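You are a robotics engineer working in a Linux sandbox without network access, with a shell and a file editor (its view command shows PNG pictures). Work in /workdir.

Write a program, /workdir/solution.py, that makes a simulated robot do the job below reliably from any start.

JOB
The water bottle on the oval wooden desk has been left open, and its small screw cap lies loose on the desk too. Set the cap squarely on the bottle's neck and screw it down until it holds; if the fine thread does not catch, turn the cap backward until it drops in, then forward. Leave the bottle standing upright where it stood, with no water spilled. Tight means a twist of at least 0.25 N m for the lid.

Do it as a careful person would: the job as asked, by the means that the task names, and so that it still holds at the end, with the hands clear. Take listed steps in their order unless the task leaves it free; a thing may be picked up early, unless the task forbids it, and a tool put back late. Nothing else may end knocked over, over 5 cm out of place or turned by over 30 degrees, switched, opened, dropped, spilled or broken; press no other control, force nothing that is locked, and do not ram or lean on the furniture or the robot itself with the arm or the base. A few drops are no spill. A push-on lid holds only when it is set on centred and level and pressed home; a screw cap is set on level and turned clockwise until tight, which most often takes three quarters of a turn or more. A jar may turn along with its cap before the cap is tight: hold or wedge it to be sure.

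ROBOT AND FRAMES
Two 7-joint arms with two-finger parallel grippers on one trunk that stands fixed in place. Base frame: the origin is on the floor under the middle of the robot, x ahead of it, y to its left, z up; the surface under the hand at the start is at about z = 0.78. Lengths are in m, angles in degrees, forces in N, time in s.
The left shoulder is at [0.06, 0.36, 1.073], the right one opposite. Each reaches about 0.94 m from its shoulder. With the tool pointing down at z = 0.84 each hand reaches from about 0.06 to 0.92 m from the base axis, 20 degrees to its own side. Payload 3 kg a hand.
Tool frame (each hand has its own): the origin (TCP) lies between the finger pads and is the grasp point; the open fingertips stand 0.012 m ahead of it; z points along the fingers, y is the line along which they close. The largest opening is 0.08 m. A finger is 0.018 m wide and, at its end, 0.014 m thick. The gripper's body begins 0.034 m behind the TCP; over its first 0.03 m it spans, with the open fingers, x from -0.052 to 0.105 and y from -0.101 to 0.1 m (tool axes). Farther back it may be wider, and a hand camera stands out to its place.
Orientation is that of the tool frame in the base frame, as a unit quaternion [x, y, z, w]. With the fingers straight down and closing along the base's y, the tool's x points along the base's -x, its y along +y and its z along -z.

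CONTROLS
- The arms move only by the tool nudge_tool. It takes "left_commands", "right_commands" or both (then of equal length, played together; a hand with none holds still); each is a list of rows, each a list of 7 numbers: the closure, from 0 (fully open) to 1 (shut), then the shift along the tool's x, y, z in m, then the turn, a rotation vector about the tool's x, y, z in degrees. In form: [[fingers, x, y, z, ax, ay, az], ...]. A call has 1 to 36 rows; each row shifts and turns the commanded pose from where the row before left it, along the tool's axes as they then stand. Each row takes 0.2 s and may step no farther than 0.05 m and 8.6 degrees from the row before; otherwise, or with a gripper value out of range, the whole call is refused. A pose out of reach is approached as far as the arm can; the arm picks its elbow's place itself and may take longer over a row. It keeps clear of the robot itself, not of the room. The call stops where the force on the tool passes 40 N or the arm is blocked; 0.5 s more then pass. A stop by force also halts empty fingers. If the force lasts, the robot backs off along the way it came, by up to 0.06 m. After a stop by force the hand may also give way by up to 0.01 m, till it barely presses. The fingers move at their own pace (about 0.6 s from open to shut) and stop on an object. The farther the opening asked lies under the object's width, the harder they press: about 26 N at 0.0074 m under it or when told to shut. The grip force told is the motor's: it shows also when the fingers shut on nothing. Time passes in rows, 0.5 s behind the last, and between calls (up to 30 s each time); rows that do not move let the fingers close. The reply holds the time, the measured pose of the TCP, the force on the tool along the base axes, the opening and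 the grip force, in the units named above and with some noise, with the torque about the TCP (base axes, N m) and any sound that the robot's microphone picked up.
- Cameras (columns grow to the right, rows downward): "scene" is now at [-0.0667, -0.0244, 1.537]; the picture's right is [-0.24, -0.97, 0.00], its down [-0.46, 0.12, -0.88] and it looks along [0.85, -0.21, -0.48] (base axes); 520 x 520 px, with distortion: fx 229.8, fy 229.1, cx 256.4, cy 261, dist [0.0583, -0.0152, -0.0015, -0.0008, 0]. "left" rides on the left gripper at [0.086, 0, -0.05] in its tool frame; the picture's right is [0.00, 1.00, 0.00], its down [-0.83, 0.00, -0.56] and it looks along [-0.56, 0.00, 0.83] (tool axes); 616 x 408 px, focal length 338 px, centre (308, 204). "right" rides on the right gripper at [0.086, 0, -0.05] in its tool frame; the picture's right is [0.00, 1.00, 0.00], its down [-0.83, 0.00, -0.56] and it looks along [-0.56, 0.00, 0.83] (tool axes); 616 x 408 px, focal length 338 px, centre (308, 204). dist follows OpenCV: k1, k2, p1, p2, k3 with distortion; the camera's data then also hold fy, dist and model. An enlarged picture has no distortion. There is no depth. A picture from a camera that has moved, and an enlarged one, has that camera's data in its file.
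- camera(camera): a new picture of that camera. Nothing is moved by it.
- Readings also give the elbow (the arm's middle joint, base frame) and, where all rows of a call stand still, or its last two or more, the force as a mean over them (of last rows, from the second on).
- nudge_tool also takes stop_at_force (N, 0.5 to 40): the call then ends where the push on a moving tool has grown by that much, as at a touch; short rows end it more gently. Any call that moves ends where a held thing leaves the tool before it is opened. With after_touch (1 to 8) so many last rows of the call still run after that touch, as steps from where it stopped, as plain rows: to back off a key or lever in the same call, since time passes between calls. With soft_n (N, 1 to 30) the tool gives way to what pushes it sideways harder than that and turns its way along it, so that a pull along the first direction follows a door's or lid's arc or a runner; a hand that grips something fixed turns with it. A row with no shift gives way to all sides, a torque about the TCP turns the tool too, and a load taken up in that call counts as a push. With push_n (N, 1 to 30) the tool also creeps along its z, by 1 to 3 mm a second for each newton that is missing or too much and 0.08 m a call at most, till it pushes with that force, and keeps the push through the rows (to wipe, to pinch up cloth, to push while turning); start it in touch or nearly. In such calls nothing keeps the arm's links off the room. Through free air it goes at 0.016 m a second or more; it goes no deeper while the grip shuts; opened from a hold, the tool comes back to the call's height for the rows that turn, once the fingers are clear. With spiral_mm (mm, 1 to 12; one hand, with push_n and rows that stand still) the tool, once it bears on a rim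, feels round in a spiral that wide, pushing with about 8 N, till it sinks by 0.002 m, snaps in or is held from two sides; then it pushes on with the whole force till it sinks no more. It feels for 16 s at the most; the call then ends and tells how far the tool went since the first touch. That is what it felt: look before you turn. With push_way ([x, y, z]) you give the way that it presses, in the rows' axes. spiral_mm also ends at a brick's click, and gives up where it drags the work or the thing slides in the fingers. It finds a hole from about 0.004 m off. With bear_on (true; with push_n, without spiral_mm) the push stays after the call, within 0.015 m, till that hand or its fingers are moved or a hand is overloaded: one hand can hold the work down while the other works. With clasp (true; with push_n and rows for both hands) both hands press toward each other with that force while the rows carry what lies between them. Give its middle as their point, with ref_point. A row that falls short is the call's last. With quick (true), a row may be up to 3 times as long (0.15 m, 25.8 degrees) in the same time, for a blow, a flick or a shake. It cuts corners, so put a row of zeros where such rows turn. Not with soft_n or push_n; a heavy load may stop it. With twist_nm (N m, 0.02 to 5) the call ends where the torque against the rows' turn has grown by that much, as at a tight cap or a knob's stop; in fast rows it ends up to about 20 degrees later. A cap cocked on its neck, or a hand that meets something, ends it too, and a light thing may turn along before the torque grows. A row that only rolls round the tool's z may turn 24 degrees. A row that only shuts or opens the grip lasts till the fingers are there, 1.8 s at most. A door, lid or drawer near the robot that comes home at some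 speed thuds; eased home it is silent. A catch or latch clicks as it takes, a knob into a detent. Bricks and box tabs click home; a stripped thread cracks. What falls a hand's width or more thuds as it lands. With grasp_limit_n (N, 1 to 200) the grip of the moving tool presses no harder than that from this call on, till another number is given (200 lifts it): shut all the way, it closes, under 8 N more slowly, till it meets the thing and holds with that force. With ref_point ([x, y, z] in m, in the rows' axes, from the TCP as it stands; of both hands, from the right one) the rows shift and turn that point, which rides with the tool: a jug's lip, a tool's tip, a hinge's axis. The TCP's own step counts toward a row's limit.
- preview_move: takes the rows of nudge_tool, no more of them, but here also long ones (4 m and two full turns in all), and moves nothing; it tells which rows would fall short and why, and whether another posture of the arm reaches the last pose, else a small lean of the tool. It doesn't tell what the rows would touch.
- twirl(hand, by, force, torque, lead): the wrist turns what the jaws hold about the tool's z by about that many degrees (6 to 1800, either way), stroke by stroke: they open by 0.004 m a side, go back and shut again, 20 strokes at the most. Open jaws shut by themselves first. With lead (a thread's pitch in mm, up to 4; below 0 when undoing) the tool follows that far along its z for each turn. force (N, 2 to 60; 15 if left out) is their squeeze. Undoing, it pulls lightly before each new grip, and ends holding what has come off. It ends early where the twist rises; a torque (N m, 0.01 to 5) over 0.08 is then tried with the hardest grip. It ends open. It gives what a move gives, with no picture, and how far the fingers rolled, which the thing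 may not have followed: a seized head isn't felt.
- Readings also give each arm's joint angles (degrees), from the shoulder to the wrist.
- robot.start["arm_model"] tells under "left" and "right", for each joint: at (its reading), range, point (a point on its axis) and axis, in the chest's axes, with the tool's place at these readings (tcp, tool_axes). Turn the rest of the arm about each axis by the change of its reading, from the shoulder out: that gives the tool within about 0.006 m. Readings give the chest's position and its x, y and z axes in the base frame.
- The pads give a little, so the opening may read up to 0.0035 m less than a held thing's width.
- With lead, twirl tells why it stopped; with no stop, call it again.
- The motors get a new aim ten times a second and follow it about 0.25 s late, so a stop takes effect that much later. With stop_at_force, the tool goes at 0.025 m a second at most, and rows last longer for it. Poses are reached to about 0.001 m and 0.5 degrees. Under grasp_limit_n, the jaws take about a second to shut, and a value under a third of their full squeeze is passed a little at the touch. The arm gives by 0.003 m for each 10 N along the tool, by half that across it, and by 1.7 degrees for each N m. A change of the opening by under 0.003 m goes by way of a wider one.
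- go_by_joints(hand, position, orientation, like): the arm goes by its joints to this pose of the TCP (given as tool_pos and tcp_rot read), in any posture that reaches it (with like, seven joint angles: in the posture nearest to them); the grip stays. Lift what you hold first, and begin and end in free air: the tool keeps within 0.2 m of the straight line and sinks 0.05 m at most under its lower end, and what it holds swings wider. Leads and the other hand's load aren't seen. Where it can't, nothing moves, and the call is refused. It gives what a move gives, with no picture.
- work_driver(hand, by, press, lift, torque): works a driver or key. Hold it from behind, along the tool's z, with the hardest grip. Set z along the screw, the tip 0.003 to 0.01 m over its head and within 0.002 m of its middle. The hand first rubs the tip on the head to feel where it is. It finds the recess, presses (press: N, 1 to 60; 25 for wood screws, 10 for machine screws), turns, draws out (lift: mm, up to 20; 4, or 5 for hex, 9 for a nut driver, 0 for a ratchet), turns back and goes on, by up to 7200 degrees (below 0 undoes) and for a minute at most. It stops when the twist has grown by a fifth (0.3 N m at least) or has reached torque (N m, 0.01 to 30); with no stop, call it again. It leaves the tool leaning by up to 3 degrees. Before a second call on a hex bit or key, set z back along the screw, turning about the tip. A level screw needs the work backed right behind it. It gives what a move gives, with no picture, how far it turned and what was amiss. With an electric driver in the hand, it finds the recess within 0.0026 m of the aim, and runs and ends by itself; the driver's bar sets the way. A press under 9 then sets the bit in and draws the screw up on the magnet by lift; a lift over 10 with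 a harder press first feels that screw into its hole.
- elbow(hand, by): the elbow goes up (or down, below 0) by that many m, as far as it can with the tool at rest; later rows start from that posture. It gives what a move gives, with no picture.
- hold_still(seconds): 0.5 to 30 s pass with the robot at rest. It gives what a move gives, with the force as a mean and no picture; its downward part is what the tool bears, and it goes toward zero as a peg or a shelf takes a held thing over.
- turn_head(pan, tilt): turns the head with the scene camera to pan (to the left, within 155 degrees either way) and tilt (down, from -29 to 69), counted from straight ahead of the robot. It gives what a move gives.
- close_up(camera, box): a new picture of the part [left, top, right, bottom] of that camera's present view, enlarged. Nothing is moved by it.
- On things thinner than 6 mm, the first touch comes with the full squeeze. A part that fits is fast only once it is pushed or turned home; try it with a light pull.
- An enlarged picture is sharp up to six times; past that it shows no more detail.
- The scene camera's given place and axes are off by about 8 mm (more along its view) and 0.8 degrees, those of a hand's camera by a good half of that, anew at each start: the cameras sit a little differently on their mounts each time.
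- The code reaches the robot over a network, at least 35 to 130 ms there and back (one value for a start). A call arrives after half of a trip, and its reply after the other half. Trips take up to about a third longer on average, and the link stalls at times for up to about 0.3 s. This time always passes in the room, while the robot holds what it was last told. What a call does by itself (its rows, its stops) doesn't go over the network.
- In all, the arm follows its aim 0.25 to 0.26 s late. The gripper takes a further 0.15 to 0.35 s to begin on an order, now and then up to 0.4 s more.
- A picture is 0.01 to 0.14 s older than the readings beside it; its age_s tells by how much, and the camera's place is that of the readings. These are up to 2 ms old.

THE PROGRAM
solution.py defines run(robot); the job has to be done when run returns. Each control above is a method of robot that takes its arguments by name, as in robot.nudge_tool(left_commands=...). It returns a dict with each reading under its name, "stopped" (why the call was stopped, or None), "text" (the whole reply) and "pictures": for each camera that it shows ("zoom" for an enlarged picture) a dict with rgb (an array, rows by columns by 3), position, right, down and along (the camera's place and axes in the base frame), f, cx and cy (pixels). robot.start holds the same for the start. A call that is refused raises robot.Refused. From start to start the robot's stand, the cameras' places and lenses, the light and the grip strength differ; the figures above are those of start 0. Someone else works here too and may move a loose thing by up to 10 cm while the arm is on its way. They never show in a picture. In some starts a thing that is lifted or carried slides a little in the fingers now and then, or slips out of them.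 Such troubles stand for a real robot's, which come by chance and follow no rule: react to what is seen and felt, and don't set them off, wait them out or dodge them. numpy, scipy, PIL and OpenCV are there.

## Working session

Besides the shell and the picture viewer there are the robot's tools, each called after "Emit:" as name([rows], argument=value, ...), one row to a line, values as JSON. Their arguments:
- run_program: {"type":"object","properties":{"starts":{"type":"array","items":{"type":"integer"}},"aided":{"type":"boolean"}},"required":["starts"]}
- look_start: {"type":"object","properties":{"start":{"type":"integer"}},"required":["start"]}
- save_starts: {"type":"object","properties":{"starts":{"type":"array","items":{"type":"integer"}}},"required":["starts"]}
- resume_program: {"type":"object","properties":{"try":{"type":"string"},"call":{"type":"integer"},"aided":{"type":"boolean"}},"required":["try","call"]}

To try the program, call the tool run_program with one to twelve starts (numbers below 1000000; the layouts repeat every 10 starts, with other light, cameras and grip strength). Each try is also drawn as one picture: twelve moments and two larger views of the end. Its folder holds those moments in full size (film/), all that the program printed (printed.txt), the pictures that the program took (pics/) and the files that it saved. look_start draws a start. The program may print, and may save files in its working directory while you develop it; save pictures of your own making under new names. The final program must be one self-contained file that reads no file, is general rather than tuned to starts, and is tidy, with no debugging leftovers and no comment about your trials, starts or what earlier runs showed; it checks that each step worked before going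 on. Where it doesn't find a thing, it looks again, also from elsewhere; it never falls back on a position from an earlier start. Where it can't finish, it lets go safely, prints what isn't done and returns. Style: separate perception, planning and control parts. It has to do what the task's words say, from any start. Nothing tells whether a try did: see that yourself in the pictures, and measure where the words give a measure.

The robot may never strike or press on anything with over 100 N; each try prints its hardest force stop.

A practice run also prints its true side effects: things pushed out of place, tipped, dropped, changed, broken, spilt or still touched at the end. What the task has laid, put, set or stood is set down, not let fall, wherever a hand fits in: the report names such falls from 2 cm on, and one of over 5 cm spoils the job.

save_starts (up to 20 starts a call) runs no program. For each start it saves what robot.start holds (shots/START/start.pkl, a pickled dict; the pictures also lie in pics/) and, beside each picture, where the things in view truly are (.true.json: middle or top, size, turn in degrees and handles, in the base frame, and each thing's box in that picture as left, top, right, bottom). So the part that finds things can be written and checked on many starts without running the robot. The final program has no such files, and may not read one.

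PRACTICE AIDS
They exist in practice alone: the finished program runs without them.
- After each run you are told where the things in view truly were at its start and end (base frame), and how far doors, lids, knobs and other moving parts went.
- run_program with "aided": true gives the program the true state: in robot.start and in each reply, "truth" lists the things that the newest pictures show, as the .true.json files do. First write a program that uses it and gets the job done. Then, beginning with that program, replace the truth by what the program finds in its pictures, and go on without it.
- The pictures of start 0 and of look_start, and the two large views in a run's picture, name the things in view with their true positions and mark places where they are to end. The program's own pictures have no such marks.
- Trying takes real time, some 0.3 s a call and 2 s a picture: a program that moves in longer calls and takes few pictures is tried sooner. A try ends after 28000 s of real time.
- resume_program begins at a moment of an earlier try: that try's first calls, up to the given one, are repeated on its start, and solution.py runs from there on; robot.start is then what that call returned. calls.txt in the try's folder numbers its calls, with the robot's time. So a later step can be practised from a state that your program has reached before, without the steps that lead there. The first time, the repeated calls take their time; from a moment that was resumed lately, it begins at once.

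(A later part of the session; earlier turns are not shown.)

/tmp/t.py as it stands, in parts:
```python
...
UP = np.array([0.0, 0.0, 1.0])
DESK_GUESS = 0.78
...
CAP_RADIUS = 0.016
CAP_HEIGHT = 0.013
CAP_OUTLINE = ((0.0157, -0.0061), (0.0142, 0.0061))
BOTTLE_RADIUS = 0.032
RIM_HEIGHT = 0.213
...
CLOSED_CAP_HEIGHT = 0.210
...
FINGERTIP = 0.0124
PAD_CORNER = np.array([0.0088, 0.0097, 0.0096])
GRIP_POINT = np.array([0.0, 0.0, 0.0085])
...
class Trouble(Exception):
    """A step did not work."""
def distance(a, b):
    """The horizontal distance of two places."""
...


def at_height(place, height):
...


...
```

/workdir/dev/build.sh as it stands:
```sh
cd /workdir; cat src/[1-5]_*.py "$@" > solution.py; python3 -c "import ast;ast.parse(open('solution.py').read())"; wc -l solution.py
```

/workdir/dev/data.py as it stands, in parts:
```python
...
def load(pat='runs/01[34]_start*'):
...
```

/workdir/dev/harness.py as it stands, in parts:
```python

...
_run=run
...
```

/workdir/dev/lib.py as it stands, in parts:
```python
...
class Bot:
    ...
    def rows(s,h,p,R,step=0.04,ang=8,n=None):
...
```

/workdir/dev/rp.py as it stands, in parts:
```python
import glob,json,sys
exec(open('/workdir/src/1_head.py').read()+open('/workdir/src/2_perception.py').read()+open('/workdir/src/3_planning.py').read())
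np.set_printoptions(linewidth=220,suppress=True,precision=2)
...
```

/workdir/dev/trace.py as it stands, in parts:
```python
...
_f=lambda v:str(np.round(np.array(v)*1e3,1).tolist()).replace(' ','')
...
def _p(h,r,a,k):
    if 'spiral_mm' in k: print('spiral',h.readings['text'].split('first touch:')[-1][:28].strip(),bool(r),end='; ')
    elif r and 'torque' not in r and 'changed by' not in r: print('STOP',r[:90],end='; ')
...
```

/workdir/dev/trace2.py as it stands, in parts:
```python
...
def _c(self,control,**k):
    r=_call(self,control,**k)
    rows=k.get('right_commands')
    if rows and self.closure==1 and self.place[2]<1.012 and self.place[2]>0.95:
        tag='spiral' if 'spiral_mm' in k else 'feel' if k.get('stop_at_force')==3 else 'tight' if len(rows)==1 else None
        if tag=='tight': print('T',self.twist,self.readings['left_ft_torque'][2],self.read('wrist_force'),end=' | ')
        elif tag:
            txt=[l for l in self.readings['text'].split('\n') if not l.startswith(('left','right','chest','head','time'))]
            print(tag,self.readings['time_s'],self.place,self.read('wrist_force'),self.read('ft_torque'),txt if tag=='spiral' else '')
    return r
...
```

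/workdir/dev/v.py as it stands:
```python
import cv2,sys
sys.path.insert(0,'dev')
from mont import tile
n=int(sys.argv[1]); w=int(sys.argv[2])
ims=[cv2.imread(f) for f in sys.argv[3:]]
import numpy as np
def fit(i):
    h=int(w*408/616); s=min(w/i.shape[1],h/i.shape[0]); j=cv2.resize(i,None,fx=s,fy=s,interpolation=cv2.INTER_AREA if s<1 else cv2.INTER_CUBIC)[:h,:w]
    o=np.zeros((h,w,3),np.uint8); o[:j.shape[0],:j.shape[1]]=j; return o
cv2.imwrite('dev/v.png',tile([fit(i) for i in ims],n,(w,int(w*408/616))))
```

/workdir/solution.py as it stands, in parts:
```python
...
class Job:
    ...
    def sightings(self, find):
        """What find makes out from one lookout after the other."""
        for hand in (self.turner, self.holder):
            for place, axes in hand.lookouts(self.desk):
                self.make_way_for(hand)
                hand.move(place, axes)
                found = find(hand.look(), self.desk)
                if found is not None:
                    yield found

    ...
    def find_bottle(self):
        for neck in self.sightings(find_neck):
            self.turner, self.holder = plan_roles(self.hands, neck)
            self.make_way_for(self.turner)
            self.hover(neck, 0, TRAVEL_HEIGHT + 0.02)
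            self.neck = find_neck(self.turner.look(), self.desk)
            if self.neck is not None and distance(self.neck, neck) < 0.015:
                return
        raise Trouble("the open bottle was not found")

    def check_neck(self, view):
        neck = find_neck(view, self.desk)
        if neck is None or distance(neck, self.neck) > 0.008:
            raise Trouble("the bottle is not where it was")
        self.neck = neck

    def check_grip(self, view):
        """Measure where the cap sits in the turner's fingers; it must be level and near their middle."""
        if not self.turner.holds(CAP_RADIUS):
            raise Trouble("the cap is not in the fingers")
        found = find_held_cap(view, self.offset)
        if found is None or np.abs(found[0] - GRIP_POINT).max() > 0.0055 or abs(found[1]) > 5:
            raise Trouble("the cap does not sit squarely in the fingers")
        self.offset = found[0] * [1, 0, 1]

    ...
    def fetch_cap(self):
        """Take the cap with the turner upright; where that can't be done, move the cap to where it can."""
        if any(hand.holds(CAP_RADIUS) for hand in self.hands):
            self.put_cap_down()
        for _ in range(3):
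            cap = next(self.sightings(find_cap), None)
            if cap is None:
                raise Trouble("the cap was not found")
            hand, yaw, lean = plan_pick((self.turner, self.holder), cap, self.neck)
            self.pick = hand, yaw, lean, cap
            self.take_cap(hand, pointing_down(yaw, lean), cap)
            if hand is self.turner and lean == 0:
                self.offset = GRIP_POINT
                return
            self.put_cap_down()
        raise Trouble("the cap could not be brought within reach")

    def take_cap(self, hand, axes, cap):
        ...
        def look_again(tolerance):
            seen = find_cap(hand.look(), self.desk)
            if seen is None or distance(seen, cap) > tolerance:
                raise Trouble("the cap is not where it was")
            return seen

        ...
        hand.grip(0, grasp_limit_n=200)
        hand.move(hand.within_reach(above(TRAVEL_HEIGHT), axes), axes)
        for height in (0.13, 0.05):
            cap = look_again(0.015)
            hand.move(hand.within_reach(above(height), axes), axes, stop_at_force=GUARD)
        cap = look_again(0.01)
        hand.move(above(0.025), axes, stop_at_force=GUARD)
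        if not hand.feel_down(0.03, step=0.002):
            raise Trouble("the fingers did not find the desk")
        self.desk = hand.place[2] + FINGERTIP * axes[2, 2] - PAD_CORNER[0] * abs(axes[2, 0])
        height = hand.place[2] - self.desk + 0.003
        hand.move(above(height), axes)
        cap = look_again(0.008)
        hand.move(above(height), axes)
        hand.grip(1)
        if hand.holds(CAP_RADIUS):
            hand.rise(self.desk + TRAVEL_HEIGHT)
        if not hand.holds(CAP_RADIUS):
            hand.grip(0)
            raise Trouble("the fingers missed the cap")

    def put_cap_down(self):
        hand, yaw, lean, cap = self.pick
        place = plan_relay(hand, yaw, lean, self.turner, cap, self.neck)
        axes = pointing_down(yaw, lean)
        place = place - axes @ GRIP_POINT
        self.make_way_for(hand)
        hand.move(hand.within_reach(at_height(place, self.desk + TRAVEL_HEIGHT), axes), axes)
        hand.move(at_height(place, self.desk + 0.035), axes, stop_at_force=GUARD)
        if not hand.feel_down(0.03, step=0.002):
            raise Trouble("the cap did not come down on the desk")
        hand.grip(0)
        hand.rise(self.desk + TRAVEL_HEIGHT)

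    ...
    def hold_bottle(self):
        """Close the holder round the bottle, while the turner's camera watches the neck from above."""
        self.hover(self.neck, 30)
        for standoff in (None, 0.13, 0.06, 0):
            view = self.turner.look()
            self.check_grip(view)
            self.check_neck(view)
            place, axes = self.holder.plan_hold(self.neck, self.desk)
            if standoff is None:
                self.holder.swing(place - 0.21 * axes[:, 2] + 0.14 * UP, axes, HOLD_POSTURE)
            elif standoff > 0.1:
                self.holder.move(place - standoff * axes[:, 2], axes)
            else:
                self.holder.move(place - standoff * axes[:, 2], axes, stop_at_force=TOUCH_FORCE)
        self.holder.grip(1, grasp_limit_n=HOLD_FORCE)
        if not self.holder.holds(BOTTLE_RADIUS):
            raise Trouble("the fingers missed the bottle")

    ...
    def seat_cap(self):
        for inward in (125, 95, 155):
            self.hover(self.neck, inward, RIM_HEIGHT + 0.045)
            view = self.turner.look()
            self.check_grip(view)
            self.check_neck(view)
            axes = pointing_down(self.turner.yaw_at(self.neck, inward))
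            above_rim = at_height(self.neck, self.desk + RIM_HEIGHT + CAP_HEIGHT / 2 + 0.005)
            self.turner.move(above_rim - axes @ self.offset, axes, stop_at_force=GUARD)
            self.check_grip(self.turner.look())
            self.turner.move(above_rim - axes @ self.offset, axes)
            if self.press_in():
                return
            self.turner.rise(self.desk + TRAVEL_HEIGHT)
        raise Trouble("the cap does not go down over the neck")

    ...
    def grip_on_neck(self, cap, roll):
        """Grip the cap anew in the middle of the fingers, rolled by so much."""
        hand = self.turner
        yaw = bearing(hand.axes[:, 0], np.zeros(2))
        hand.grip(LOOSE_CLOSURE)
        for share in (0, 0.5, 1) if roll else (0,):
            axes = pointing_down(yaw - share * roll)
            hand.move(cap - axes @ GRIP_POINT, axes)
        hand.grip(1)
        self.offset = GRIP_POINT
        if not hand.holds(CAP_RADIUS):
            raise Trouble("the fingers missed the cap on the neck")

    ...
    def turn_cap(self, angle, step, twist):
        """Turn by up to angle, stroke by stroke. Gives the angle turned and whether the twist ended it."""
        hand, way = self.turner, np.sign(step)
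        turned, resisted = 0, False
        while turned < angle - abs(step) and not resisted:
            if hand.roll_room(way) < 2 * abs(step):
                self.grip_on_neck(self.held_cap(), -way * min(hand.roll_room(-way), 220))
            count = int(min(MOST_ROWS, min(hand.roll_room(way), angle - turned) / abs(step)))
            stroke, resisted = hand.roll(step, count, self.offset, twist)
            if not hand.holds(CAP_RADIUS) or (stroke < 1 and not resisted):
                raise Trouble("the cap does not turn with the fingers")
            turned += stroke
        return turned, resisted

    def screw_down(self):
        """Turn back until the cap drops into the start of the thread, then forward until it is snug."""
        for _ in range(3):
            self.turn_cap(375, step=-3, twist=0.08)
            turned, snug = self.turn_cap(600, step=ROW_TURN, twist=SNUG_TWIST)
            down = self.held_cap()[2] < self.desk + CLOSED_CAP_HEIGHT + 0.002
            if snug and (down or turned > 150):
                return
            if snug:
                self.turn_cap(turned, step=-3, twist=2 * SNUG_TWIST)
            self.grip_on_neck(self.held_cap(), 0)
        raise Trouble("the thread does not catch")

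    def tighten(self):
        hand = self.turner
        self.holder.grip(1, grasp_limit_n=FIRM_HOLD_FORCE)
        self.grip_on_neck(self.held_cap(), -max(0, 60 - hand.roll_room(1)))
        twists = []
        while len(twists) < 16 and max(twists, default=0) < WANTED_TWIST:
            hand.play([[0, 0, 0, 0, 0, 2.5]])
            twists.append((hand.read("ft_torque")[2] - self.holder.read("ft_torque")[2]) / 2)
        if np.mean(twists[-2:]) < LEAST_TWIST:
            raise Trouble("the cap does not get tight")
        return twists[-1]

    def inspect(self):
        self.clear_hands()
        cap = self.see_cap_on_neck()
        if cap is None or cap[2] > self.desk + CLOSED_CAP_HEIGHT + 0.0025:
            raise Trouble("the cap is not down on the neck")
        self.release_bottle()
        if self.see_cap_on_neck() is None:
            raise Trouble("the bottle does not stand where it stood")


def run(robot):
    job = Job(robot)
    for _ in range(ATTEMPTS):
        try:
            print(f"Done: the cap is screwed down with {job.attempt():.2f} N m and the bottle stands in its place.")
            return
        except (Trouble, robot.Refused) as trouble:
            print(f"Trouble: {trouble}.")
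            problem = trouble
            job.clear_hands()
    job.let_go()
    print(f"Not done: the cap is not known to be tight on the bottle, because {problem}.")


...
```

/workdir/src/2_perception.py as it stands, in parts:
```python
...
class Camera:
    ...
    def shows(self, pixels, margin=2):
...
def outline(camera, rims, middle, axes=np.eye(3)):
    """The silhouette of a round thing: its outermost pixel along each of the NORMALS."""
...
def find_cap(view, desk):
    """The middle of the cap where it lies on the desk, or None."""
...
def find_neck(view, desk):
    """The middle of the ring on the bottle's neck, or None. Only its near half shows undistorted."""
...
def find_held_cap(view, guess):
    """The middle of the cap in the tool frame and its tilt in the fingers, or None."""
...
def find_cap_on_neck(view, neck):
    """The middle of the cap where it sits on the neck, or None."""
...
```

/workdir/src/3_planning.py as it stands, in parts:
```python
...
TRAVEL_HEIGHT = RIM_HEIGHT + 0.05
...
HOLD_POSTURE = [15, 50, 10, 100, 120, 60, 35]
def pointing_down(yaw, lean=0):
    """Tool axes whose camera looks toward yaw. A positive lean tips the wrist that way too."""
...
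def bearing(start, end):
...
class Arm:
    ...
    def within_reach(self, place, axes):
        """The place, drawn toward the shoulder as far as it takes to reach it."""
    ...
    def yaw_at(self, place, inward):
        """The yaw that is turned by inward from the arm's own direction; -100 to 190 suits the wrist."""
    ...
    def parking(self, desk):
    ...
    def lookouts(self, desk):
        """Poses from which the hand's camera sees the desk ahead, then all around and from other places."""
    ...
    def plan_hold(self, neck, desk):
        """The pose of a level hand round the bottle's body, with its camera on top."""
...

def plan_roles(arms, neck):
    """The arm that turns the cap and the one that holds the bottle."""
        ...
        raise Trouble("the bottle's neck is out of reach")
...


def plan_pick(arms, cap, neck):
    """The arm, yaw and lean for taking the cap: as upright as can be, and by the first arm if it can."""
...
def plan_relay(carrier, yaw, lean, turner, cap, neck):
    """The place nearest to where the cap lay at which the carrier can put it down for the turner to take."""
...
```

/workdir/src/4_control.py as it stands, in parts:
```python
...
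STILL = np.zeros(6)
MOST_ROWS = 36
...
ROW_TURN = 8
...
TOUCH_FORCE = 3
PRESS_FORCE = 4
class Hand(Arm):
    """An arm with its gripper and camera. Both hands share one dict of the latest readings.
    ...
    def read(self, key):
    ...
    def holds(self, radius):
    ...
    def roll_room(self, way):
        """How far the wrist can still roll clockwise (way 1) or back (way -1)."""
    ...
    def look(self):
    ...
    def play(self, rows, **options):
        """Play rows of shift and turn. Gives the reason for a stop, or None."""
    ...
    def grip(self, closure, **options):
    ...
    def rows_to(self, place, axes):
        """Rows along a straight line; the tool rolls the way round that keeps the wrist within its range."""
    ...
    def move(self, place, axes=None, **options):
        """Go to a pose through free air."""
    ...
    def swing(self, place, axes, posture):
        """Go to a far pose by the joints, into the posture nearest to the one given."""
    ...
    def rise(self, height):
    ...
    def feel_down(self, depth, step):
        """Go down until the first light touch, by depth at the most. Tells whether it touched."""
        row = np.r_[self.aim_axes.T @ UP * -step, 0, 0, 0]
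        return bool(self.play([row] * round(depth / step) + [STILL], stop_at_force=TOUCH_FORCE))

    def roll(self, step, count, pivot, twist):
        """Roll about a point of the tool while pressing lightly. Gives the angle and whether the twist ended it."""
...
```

View /workdir/dev/v.png

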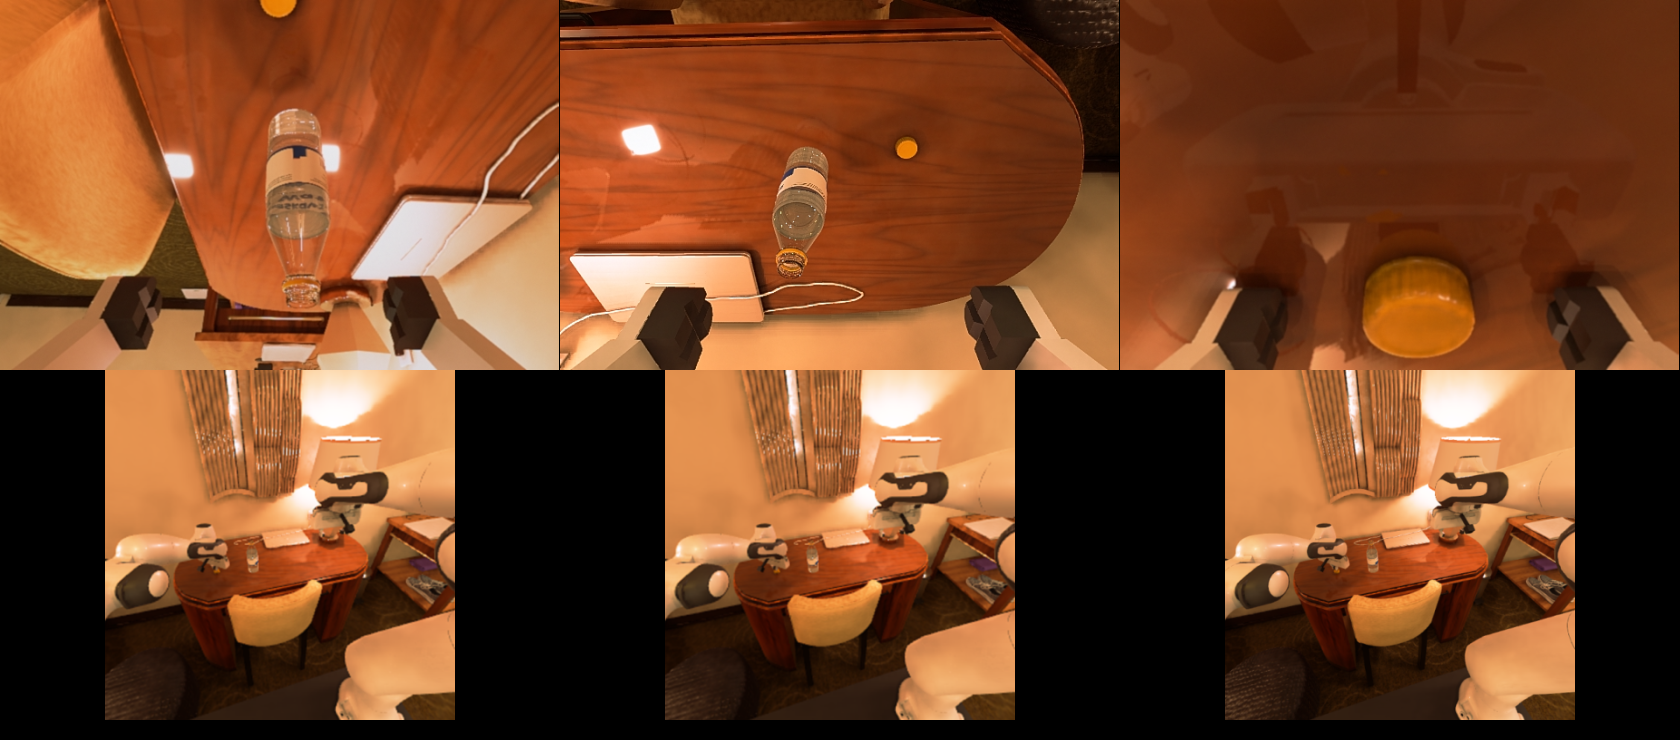

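View /workdir/runs/021_start1/film.png

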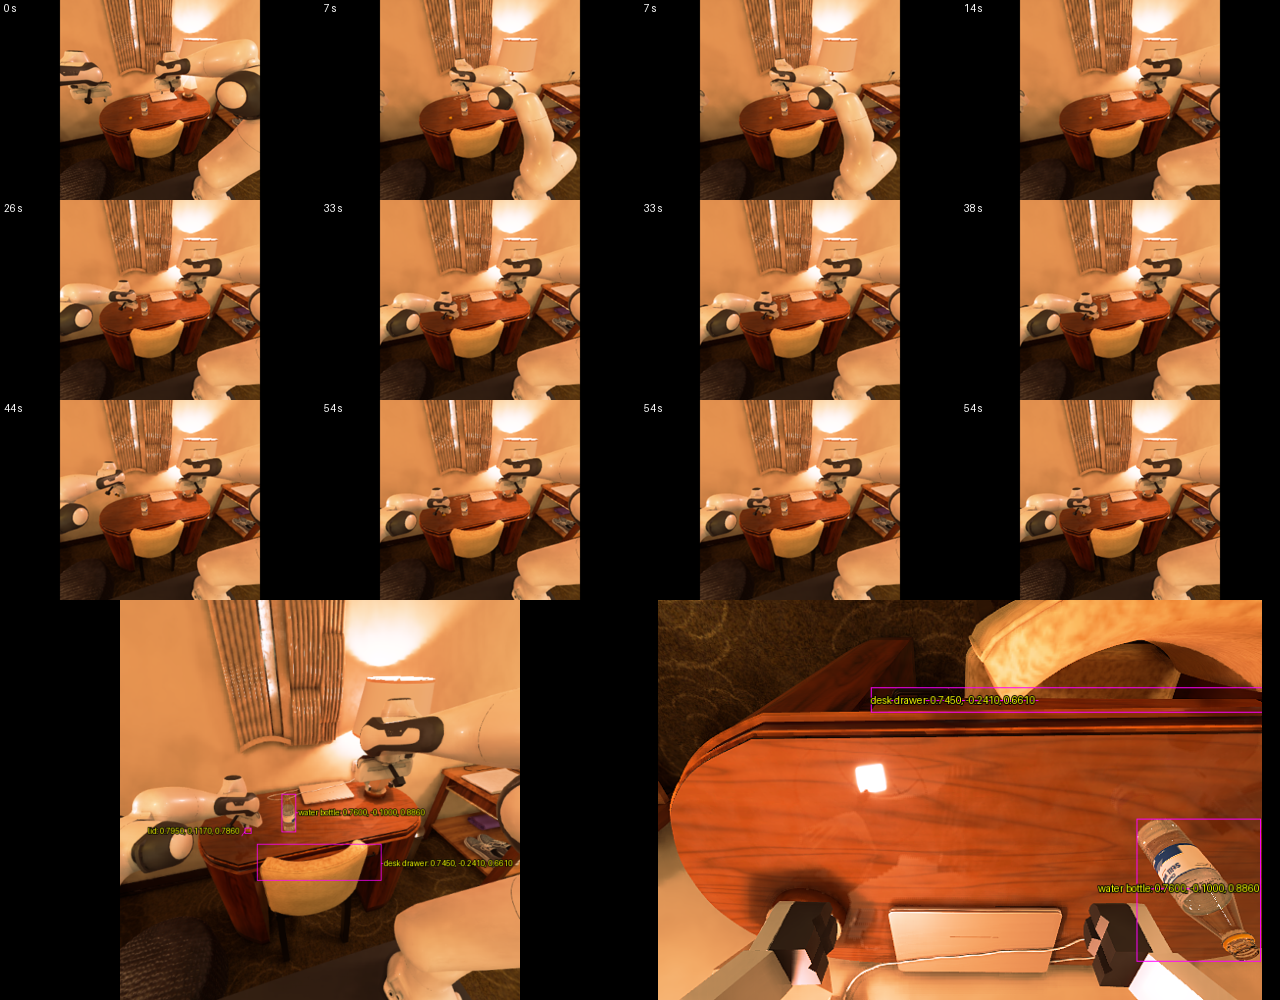

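```bash
cd /workdir/src; cat > 5_job.py <<'E'
# ---------------------------------------------------------------- the job

ATTEMPTS = 6
GUARD_FORCE = 5
HOLD_FORCE = 15
FIRM_HOLD_FORCE = 28
FULL_FORCE = 200
LOOSE_CLOSURE = 0.45
SEATED_DEPTH = 0.003
THREAD_START_TWIST = 0.08
SNUG_TWIST = 0.15
WANTED_TWIST = 0.38
LEAST_TWIST = 0.28


class Job:
    """The turner takes and turns the cap; the holder holds the bottle."""

    def __init__(self, robot):
        readings = dict(robot.start)
        self.hands = [Hand(robot, readings, name) for name in ("right", "left")]
        self.turner, self.holder = self.hands
        self.desk = DESK_GUESS
        self.neck = None            # the middle of the ring on the neck
        self.pick = None            # the hand, yaw, lean and place of the last pick
        self.offset = GRIP_POINT    # the middle of the cap in the turner's frame

    def attempt(self):
        """Do the job from whatever state an attempt before has left. Gives the twist reached."""
        self.clear_hands()
        if not self.retake_cap_on_neck():
            self.release_bottle()
            self.find_bottle()
            self.put_cap_down()
            self.fetch_cap()
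            self.hold_bottle()
            self.seat_cap()
        self.screw_down()
        twist = self.tighten()
        self.inspect()
        return twist

    def clear_hands(self):
        """Lift the hands that point down above the bottle; they keep the cap only if the neck doesn't."""
        for hand in self.hands:
            if hand.points_down:
                if hand.closure and (not hand.holds(CAP_RADIUS) or self.cap_is_seated()):
                    hand.grip(0)
                hand.rise(self.desk + TRAVEL_HEIGHT)

    # Looking

    def make_way_for(self, hand):
        other = self.holder if hand is self.turner else self.turner
        place, axes = other.parking(self.desk)
        if not other.points_down:
            other.swing(place, axes, other.first_posture)
        elif np.linalg.norm(other.place - place) > 0.02:
            other.move(place, axes)

    def sightings(self, find):
        """What find makes out from one lookout after the other."""
        for hand in (self.turner, self.holder):
            for place, axes in hand.lookouts(self.desk):
                self.make_way_for(hand)
                hand.move(place, axes)
                found = find(hand.look(), self.desk)
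                if found is not None:
                    yield found

    def hover(self, neck, inward, height=TRAVEL_HEIGHT):
        axes = pointing_down(self.turner.yaw_at(neck, inward))
        self.turner.move(self.turner.within_reach(at_height(neck, self.desk + height), axes), axes)

    def find_bottle(self):
        """Find the neck from afar, and confirm it from above."""
        for glimpse in self.sightings(find_neck):
            self.turner, self.holder = plan_roles(self.hands, glimpse)
            self.make_way_for(self.turner)
            self.hover(glimpse, 0, TRAVEL_HEIGHT + 0.02)
            neck = find_neck(self.turner.look(), self.desk)
            if neck is not None and distance(neck, glimpse) < 0.015:
                self.neck = neck
                return
        raise Trouble("the open bottle was not found")

    def check_neck(self, view):
        neck = find_neck(view, self.desk)
        if neck is None or distance(neck, self.neck) > 0.01:
            raise Trouble("the bottle is not where it was")
        self.neck = neck

    def check_grip(self, view):
        """Measure where the cap sits in the turner's fingers; it must be level and near their middle."""
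        if not self.turner.holds(CAP_RADIUS):
            raise Trouble("the cap is not in the fingers")
        found = find_held_cap(view, self.offset)
        if found is None or np.abs(found[0] - GRIP_POINT).max() > 0.0055 or abs(found[1]) > 5:
            raise Trouble("the cap does not sit squarely in the fingers")
        self.offset = found[0] * [1, 0, 1]

    def see_cap_on_neck(self):
        for inward in (60, 0, 120):
            self.hover(self.neck, inward)
            cap = find_cap_on_neck(self.turner.look(), self.neck)
            if cap is not None:
                return cap
        return None

    def held_cap(self):
        return self.turner.place + self.turner.axes @ self.offset

    def cap_is_seated(self):
        """Whether the cap in the turner's fingers is down over the neck."""
        cap = self.held_cap()
        depth = self.desk + RIM_HEIGHT - (cap[2] - CAP_HEIGHT / 2)
        return distance(cap, self.neck) < 0.012 and depth > SEATED_DEPTH

    # Fetching the cap

    def fetch_cap(self):
        """Take the cap with the turner upright; where that can't be done, first move it to where it can."""
        for _ in range(3):
            cap = next(self.sightings(find_cap), None)
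            if cap is None:
                raise Trouble("the cap was not found")
            hand, yaw, lean = plan_pick((self.turner, self.holder), cap, self.neck)
            self.pick = hand, yaw, lean, cap
            self.take_cap(hand, pointing_down(yaw, lean), cap)
            if hand is self.turner and lean == 0:
                self.offset = GRIP_POINT
                return
            self.put_cap_down()
        raise Trouble("the cap could not be brought within reach")

    def take_cap(self, hand, axes, cap):
        """Come down on the cap in stages, looking at each, feel for the desk, grip just above it and lift."""
        def above(height):
            return at_height(cap - axes @ GRIP_POINT, self.desk + height)

        def look_again():
            view = hand.look()
            if not view.shows(outline(view, CAP_OUTLINE, cap), margin=-10).all():
                return cap
            seen = find_cap(view, self.desk)
            if seen is None or distance(seen, cap) > 0.012:
                raise Trouble("the cap is not where it was")
            return seen

        self.make_way_for(hand)
        hand.grip(0, grasp_limit_n=FULL_FORCE)
        hand.move(hand.within_reach(above(TRAVEL_HEIGHT), axes), axes)
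        for height in (0.13, 0.05, 0.025):
            cap = look_again()
            hand.move(hand.within_reach(above(height), axes), axes, stop_at_force=GUARD_FORCE)
        if not hand.feel_down(0.03, step=0.002):
            raise Trouble("the fingers did not find the desk")
        self.desk = hand.place[2] + FINGERTIP * axes[2, 2] - PAD_CORNER[0] * abs(axes[2, 0])
        height = hand.place[2] - self.desk + 0.003
        hand.move(above(height), axes)
        cap = look_again()
        hand.move(above(height), axes)
        hand.grip(1)
        if not hand.holds(CAP_RADIUS):
            raise Trouble("the fingers missed the cap")
        hand.rise(self.desk + TRAVEL_HEIGHT)

    def put_cap_down(self):
        """If a hand holds the cap, set it on the desk where the turner can take it."""
        if not any(hand.holds(CAP_RADIUS) for hand in self.hands):
            return
        hand, yaw, lean, cap = self.pick
        axes = pointing_down(yaw, lean)
        place = plan_relay(hand, yaw, lean, self.turner, cap, self.neck) - axes @ GRIP_POINT
        self.make_way_for(hand)
        hand.move(hand.within_reach(at_height(place, self.desk + TRAVEL_HEIGHT), axes), axes)
        hand.move(at_height(place, self.desk + 0.035), axes, stop_at_force=GUARD_FORCE)
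        if not hand.feel_down(0.03, step=0.002):
            raise Trouble("the cap did not come down on the desk")
        hand.grip(0)
        hand.rise(self.desk + TRAVEL_HEIGHT)

    # Holding the bottle

    def hold_bottle(self):
        """Bring the holder round the bottle in stages, while the turner's camera watches the neck from above."""
        def checked_pose():
            view = self.turner.look()
            self.check_grip(view)
            self.check_neck(view)
            return self.holder.plan_hold(self.neck, self.desk)

        self.hover(self.neck, 30)
        self.holder.swing(*standing_off(*checked_pose()), HOLD_POSTURE)
        for gap, options in ((0.13, {}), (0.06, {"stop_at_force": TOUCH_FORCE}), (0, {"stop_at_force": TOUCH_FORCE})):
            place, axes = checked_pose()
            self.holder.move(place - gap * axes[:, 2], axes, **options)
        self.holder.grip(1, grasp_limit_n=HOLD_FORCE)
        if not self.holder.holds(BOTTLE_RADIUS):
            raise Trouble("the fingers missed the bottle")

    def release_bottle(self):
        """If the holder is at the bottle, open it and draw it back."""
        if self.holder.points_down:
            return
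        place, axes = self.holder.plan_hold(self.neck, self.desk)
        self.holder.grip(0)
        if distance(self.holder.place, place) < 0.12:
            self.holder.move(place - 0.13 * axes[:, 2])
        self.holder.move(*standing_off(place, axes))

    # Setting the cap on

    def seat_cap(self):
        """Centre the cap over the neck as the camera sees the two, and lower it on."""
        for inward in (125, 95, 155):
            self.hover(self.neck, inward, RIM_HEIGHT + 0.045)
            view = self.turner.look()
            self.check_grip(view)
            self.check_neck(view)
            above_rim = at_height(self.neck, self.desk + RIM_HEIGHT + CAP_HEIGHT / 2 + 0.005)
            self.turner.move(above_rim - self.turner.aim_axes @ self.offset, stop_at_force=GUARD_FORCE)
            self.check_grip(self.turner.look())
            self.turner.move(above_rim - self.turner.aim_axes @ self.offset)
            if self.press_in():
                return
            self.turner.rise(self.desk + TRAVEL_HEIGHT)
        raise Trouble("the cap does not go down over the neck")

    def press_in(self):
        """Lower the cap and press lightly; if it bears on the rim, feel round for the way in."""
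        self.turner.feel_down(0.016, step=0.001)
        for options in ({"push_n": PRESS_FORCE}, {"push_n": 6, "spiral_mm": 4}):
            self.turner.play([STILL] * 5, **options)
            self.check_grip(self.turner.look())
            if self.cap_is_seated():
                return True
        return False

    def retake_cap_on_neck(self):
        """Take up a cap that was left on the neck of the held bottle. Tells whether it is seated then."""
        if not self.holder.holds(BOTTLE_RADIUS) or self.turner.holds(CAP_RADIUS):
            return False
        cap = self.see_cap_on_neck()
        if cap is None:
            return False
        self.turner.move(cap + GRIP_POINT[2] * UP, stop_at_force=GUARD_FORCE)
        self.regrip(cap)
        if not self.press_in():
            raise Trouble("the cap lies askew on the neck")
        return True

    # Turning the cap

    def regrip(self, cap, roll=0):
        """Let the cap stand on the neck, and grip it anew in the middle of the fingers, rolled by so much."""
        hand = self.turner
        yaw = bearing(hand.aim_axes[:, 0], np.zeros(2))
        hand.grip(LOOSE_CLOSURE)
        for share in (0, 0.5, 1) if roll else (0,):
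            axes = pointing_down(yaw - share * roll)
            hand.move(cap - axes @ GRIP_POINT, axes)
        hand.grip(1)
        self.offset = GRIP_POINT
        if not hand.holds(CAP_RADIUS):
            raise Trouble("the fingers missed the cap on the neck")

    def turn_cap(self, angle, step, twist):
        """Turn by up to angle, stroke by stroke. Gives the angle turned and whether the twist ended it."""
        hand, way = self.turner, np.sign(step)
        turned, resisted = 0, False
        while turned < angle - abs(step) and not resisted:
            if hand.roll_room(way) < 2 * abs(step):
                self.regrip(self.held_cap(), -way * min(hand.roll_room(-way), 220))
            count = int(min(MOST_ROWS, min(hand.roll_room(way), angle - turned) / abs(step)))
            stroke, resisted = hand.roll(step, count, self.offset, twist)
            if not hand.holds(CAP_RADIUS) or (stroke < 1 and not resisted):
                raise Trouble("the cap does not turn")
            turned += stroke
        return turned, resisted

    def screw_down(self):
        """Turn back until the cap has dropped into the start of the thread, then forward until it is snug."""
        for _ in range(3):
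            self.turn_cap(375, -3, THREAD_START_TWIST)
            turned, snug = self.turn_cap(600, ROW_TURN, SNUG_TWIST)
            down = self.held_cap()[2] < self.desk + CLOSED_CAP_HEIGHT + 0.002
            if snug and (down or turned > 150):
                return
            if snug:    # it binds high up, so it is cocked
                self.turn_cap(turned, -3, 2 * SNUG_TWIST)
            self.regrip(self.held_cap())
        raise Trouble("the thread does not catch")

    def tighten(self):
        """Turn on in small steps until the two wrists feel the wanted twist. Gives the twist."""
        self.holder.grip(1, grasp_limit_n=FIRM_HOLD_FORCE)
        self.regrip(self.held_cap(), min(0, self.turner.roll_room(1) - 60))
        twists = []
        while len(twists) < 16 and max(twists, default=0) < WANTED_TWIST:
            self.turner.play([[0, 0, 0, 0, 0, 2.5]])
            twists.append((self.turner.read("ft_torque")[2] - self.holder.read("ft_torque")[2]) / 2)
        if np.mean(twists[-2:]) < LEAST_TWIST:
            raise Trouble("the cap does not get tight")
        return twists[-1]

    def inspect(self):
        """Let go of the cap and see that it is down; let go of the bottle and see that it stands."""
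        self.clear_hands()
        cap = self.see_cap_on_neck()
        if cap is None or cap[2] > self.desk + CLOSED_CAP_HEIGHT + 0.0025:
            raise Trouble("the cap is not down on the neck")
        self.release_bottle()
        if self.see_cap_on_neck() is None:
            raise Trouble("the bottle does not stand where it stood")


def run(robot):
    job = Job(robot)
    for _ in range(ATTEMPTS):
        try:
            twist = job.attempt()
        except (Trouble, robot.Refused) as trouble:
            print(f"Trouble: {trouble}.")
        else:
            print(f"Done: the cap is screwed down with {twist:.2f} N m, and the bottle stands in its place.")
            return
    for let_go in (job.clear_hands, job.release_bottle, job.put_cap_down):
        try:
            let_go()
        except (Trouble, robot.Refused) as trouble:
            print(f"Trouble in letting go: {trouble}.")
    print("Not done: the cap is not screwed tight on the bottle.")
E
python3 - <<'E'
s=open('3_planning.py').read()
s=s.replace('''def plan_roles(''','''def standing_off(place, axes):
    """The pose, well back from the bottle and above it, from which the holder comes in."""
    return place - 0.21 * axes[:, 2] + 0.14 * UP, axes


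def plan_roles(''')
open('3_planning.py','w').write(s)
E
cd ..; cat > dev/key.py <<'E'
import pickle,sys
def keys(d):
    return {round(pickle.load(open(f'/workdir/shots/{s}/start.pkl','rb'))['right_tool_pos'][0]*1e4):v for s,v in d.items()}
if __name__=='__main__': print('CASE=',keys(eval(sys.argv[1])))
E
cat > dev/hB.py <<'E'
def _once(cls,name,before=None,after=None,nth=1):
    f=getattr(cls,name); n=[0]
    def g(self,*a,**k):
        n[0]+=1; me=n[0]==nth
        if me and before: before(self)
        r=f(self,*a,**k)
        if me and after: after(self)
        return r
    setattr(cls,name,g)
def _drop(j):
    h=j.turner; h.grip(0.8-0.25); h.grip(1); print('DROP at',_f(h.place),end='; ')
def run(robot):
    case=CASE[round(robot.start['right_tool_pos'][0]*1e4)]; print('case',case)
    if case=='desk': _once(Job,'take_cap',after=_drop)
    if case=='moving':
        def d(j):
            h=j.turner; rows=h.rows_to(at_height(j.neck,1.043),h.aim_axes); h.play(rows[:1]); h.closure=0.55; h.play(rows[1:]); h.grip(1)
        _once(Job,'take_cap',after=d)
    if case=='overneck': _once(Job,'check_neck',after=_drop)
    if case=='held': _once(Job,'hold_bottle',after=_drop)
    if case=='low': _once(Job,'press_in',before=_drop)
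    if case=='rim':
        def d(j): j.turner.move(j.turner.aim_place+[0.003,0,-0.002]); _drop(j)
        _once(Job,'press_in',before=d)
    _run(robot)
E
python3 dev/key.py "{0:'desk',1:'moving',2:'overneck',3:'held',4:'low',5:'rim'}" > dev/case.py; sh dev/build.sh dev/trace.py dev/harness.py dev/hB.py dev/case.py
```

```text
941 solution.py
```

Emit:
run_program(starts=[0,1,2,3,4,5])

```text
start 0: the program crashed; ended at 119 s after 66 calls; force stops 0; side effects: water is still touched; water/cap is still touched; picture: runs/022_start0/film.png
truly, at the start (base frame, m): water bottle middle [0.71, -0.05, 0.886], turned 0.0 degrees
truly, at the end (base frame, m): water bottle middle [0.709, -0.051, 0.887], turned 1.0 degrees; lid middle [0.708, -0.05, 0.993], turned -146.0 degrees; desk drawer middle [0.695, -0.191, 0.661], slid to 0.0 (shut 0.0, open 0.3); laptop charger cord middle [1.048, -0.245, 0.795]; desk chair middle [0.634, -0.128, 0.444], turned 0.0 degrees; laptop lid middle [1.006, -0.343, 0.795], turned to -0.0 degrees (shut 0.0, open 125.0); laptop middle [1.006, -0.343, 0.786], turned 0.0 degrees
truly, parts that move: desk drawer slides from 0 (shut) to 300 (open) mm: 0 at the start, 0 to 0 on the way, 0 at the end; laptop lid turns from 0 (shut) to 125 (open) degrees: -0 at the start, -0 to -0 on the way, -0 at the end
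case desk
pick 37 r 26; DROP at [679.0,97.4,1041.6]; Trouble: the cap is not in the fingers.
pick 81 r 26; spiral [-0.0012, 0.0013, -0.0064] True; Traceback (most recent call last):
  File "<frozen runpy>", line 203, in _run_module_as_main
  File "<frozen runpy>", line 88, in _run_code
  File "solution.py", line 940, in run
    _run(robot)
    ~~~~^^^^^^^
  File "solution.py", line 855, in run
    twist = job.attempt()
  File "solution.py", line 570, in attempt
    self.seat_cap()
    ~~~~~~~~~~~~~^^
  File "solution.py", line 758, in seat_cap
    if self.press_in():
       ~~~~~~~~~~~~~^^
  File "solution.py", line 873, in g
    r=f(self,*a,**k); show(self,r,a,k); return r
                      ~~~~^^^^^^^^^^^^
  File "solution.py", line 883, in <lambda>
    _wrap(Job,'press_in',lambda j,r,a,k:print('in',_t(j),_f(j.depth_on_neck()),end='; '))
                                                            ^^^^^^^^^^^^^^^
AttributeError: 'Job' object has no attribute 'depth_on_neck'

start 1: the program ran to its end; ended at 204 s after 119 calls; force stops 0; side effects: none; picture: runs/022_start1/film.png
truly, at the start (base frame, m): water bottle middle [0.76, -0.1, 0.886], turned 0.0 degrees; lid middle [0.73, 0.05, 0.786], turned 0.0 degrees
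truly, at the end (base frame, m): water bottle middle [0.76, -0.1, 0.886], turned 0.0 degrees; lid middle [0.658, -0.073, 0.786], turned -146.0 degrees; desk drawer middle [0.745, -0.241, 0.661], slid to 0.0 (shut 0.0, open 0.3)
truly, parts that move: desk drawer slides from 0 (shut) to 300 (open) mm: 0 at the start, 0 to 0 on the way, 0 at the end
case moving
pick 37 r 36; Trouble: the cap is not in the fingers.
Trouble: the cap is not where it was.
Trouble: the cap is not where it was.
Trouble: the cap is not where it was.
Trouble: the cap is not where it was.
Trouble: the cap is not where it was.
Not done: the cap is not screwed tight on the bottle.

start 2: the program ran to its end; ended at 411 s after 214 calls; force stops 0; side effects: none; picture: runs/022_start2/film.png
truly, at the start (base frame, m): water bottle middle [0.71, -0.1, 0.886], turned 0.0 degrees; lid middle [0.68, 0.05, 0.786], turned 0.0 degrees
truly, at the end (base frame, m): water bottle middle [0.71, -0.1, 0.886], turned 0.0 degrees; lid middle [0.71, -0.1, 0.993], turned 112.0 degrees; laptop lid middle [1.006, -0.393, 0.795], turned to -0.0 degrees (shut 0.0, open 125.0); laptop middle [1.006, -0.393, 0.786], turned 0.0 degrees; laptop charger cord middle [1.048, -0.295, 0.795]; desk drawer middle [0.695, -0.241, 0.661], slid to 0.0 (shut 0.0, open 0.3)
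truly, parts that move: desk drawer slides from 0 (shut) to 300 (open) mm: 0 at the start, 0 to 0 on the way, 0 at the end; laptop lid turns from 0 (shut) to 125 (open) degrees: -0 at the start, -0 to -0 on the way, -0 at the end
case overneck
pick 37 r 31; DROP at [709.1,-100.4,1043.7]; Trouble: the cap is not in the fingers.
Trouble: the cap is not where it was.
Trouble: the cap is not where it was.
Trouble: the cap is not where it was.
Trouble: the cap is not where it was.
Trouble: the cap is not where it was.
Not done: the cap is not screwed tight on the bottle.

start 3: the program ran to its end; ended at 157 s after 95 calls; force stops 0; side effects: none; picture: runs/022_start3/film.png
truly, at the start (base frame, m): water bottle middle [0.71, -0.05, 0.886], turned 0.0 degrees; lid middle [0.68, 0.1, 0.786], turned 0.0 degrees
truly, at the end (base frame, m): water bottle middle [0.708, -0.051, 0.886], turned 2.0 degrees; lid middle [0.708, -0.055, 0.994], turned 115.0 degrees; desk drawer middle [0.695, -0.191, 0.661], slid to 0.0 (shut 0.0, open 0.3)
truly, parts that move: desk drawer slides from 0 (shut) to 300 (open) mm: 0 at the start, 0 to 0 on the way, 0 at the end; laptop lid turns from 0 (shut) to 125 (open) degrees: -0 at the start, -0 to -0 on the way, -0 at the end
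case held
pick 38 r 40; SLID 42 [2.1,-0.0,8.7]; DROP at [708.1,-51.7,1042.1]; Trouble: the cap is not in the fingers.
see 990.5; Trouble: the cap does not sit squarely in the fingers.
see 990.9; Trouble: the cap does not sit squarely in the fingers.
see 991.2; Trouble: the cap does not sit squarely in the fingers.
see 991.1; Trouble: the cap does not sit squarely in the fingers.
see 991.0; Trouble: the cap does not sit squarely in the fingers.
Not done: the cap is not screwed tight on the bottle.

start 4: the program ran to its end; ended at 155 s after 101 calls; force stops 0; side effects: none; picture: runs/022_start4/film.png
truly, at the start (base frame, m): water bottle middle [0.76, -0.1, 0.886], turned 0.0 degrees
truly, at the end (base frame, m): water bottle middle [0.76, -0.1, 0.886], turned 2.0 degrees; lid middle [0.76, -0.1, 0.993], turned -141.0 degrees; desk drawer middle [0.745, -0.241, 0.661], slid to 0.0 (shut 0.0, open 0.3)
truly, parts that move: desk drawer slides from 0 (shut) to 300 (open) mm: 0 at the start, 0 to 0 on the way, 0 at the end; laptop lid turns from 0 (shut) to 125 (open) degrees: -0 at the start, -0 to -0 on the way, -0 at the end
case low
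pick 37 r 24; DROP at [758.1,-101.5,1014.1]; Trouble: the cap is not in the fingers.
see 987.9; Trouble: the cap does not sit squarely in the fingers.
see 988.1; Trouble: the cap does not sit squarely in the fingers.
see 987.9; Trouble: the cap does not sit squarely in the fingers.
see 988.1; Trouble: the cap does not sit squarely in the fingers.
see 987.9; Trouble: the cap does not sit squarely in the fingers.
Not done: the cap is not screwed tight on the bottle.

start 5: the program ran to its end; ended at 156 s after 102 calls; force stops 0; side effects: none; picture: runs/022_start5/film.png
truly, at the start (base frame, m): water bottle middle [0.71, -0.1, 0.886], turned 0.0 degrees; lid middle [0.68, 0.05, 0.786], turned 0.0 degrees
truly, at the end (base frame, m): water bottle middle [0.71, -0.1, 0.886], turned 2.0 degrees; lid middle [0.71, -0.1, 0.993], turned -149.0 degrees; desk drawer middle [0.695, -0.241, 0.661], slid to 0.0 (shut 0.0, open 0.3)
truly, parts that move: desk drawer slides from 0 (shut) to 300 (open) mm: 0 at the start, 0 to 0 on the way, 0 at the end; laptop lid turns from 0 (shut) to 125 (open) degrees: -0 at the start, -0 to -0 on the way, -0 at the end
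case rim
pick 37 r 30; DROP at [712.0,-99.6,1011.8]; Trouble: the cap is not in the fingers.
see 988.6; Trouble: the cap does not sit squarely in the fingers.
see 988.3; Trouble: the cap does not sit squarely in the fingers.
see 988.6; Trouble: the cap does not sit squarely in the fingers.
see 988.5; Trouble: the cap does not sit squarely in the fingers.
see 988.6; Trouble: the cap does not sit squarely in the fingers.
Not done: the cap is not screwed tight on the bottle.
```

```bash
cd /workdir; n(){ ls runs/022_start$1/pics/0*_right.png runs/022_start$1/pics/1*_right.png 2>/dev/null | sed -n "$2p"; }; for s in 1 2 3 4 5; do ls runs/022_start$s/pics/*.png | xargs -n1 basename | tr '\n' ' ' | sed 's/.png//g;s/_right//g'; echo; done; python3 dev/v.py 4 460 $(n 1 12) $(n 1 13) $(n 1 14) $(n 1 15) $(n 2 11) $(n 2 12) $(n 2 13) $(n 2 14) $(n 3 15) $(n 3 16) $(n 4 17) $(n 4 18)
```

```text
000_left 000 000_scene 003 006 008 012 015 017 022 032 036 038 041 045 048 050 055 059 061 064 067 070 072 077 081 083 086 089 092 094 099 103 105 107 111 113 116 120 124 126 128 131 134 137 139 144 
000_left 000 000_scene 003 006 008 012 015 017 022 029 034 041 043 046 049 051 054 056 059 061 064 066 069 073_left 076_left 078_left 081_left 086 088 090 093 095 098 100 102 105 107 109 112 114 118_left 120_left 123_left 127 130 132 134 136 139 141 143 146 148 150 152 155 158_left 161_left 163_left 165_left 170 172 174 176 179 181 183 185 188 190 192 194 196 200_left 202_left 204_left 206_left 211 213 215 217 219 222 224 226 228 230 233 235 237 240_left 242_left 245_left 247_left 251 
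000_left 000 000_scene 003 006 008 012 015 017 022 029 031 034 036 044 049 058 063 072 076 085 089 098 102 110 
000_left 000 000_scene 003 006 008 012 015 017 022 029 031 034 036 042 044 051 056 065 070 078 083 092 096 105 109 117 
000_left 000 000_scene 004 006 008 012 015 017 022 029 031 034 036 042 044 053 058 066 071 080 085 093 098 106 111 119 
```

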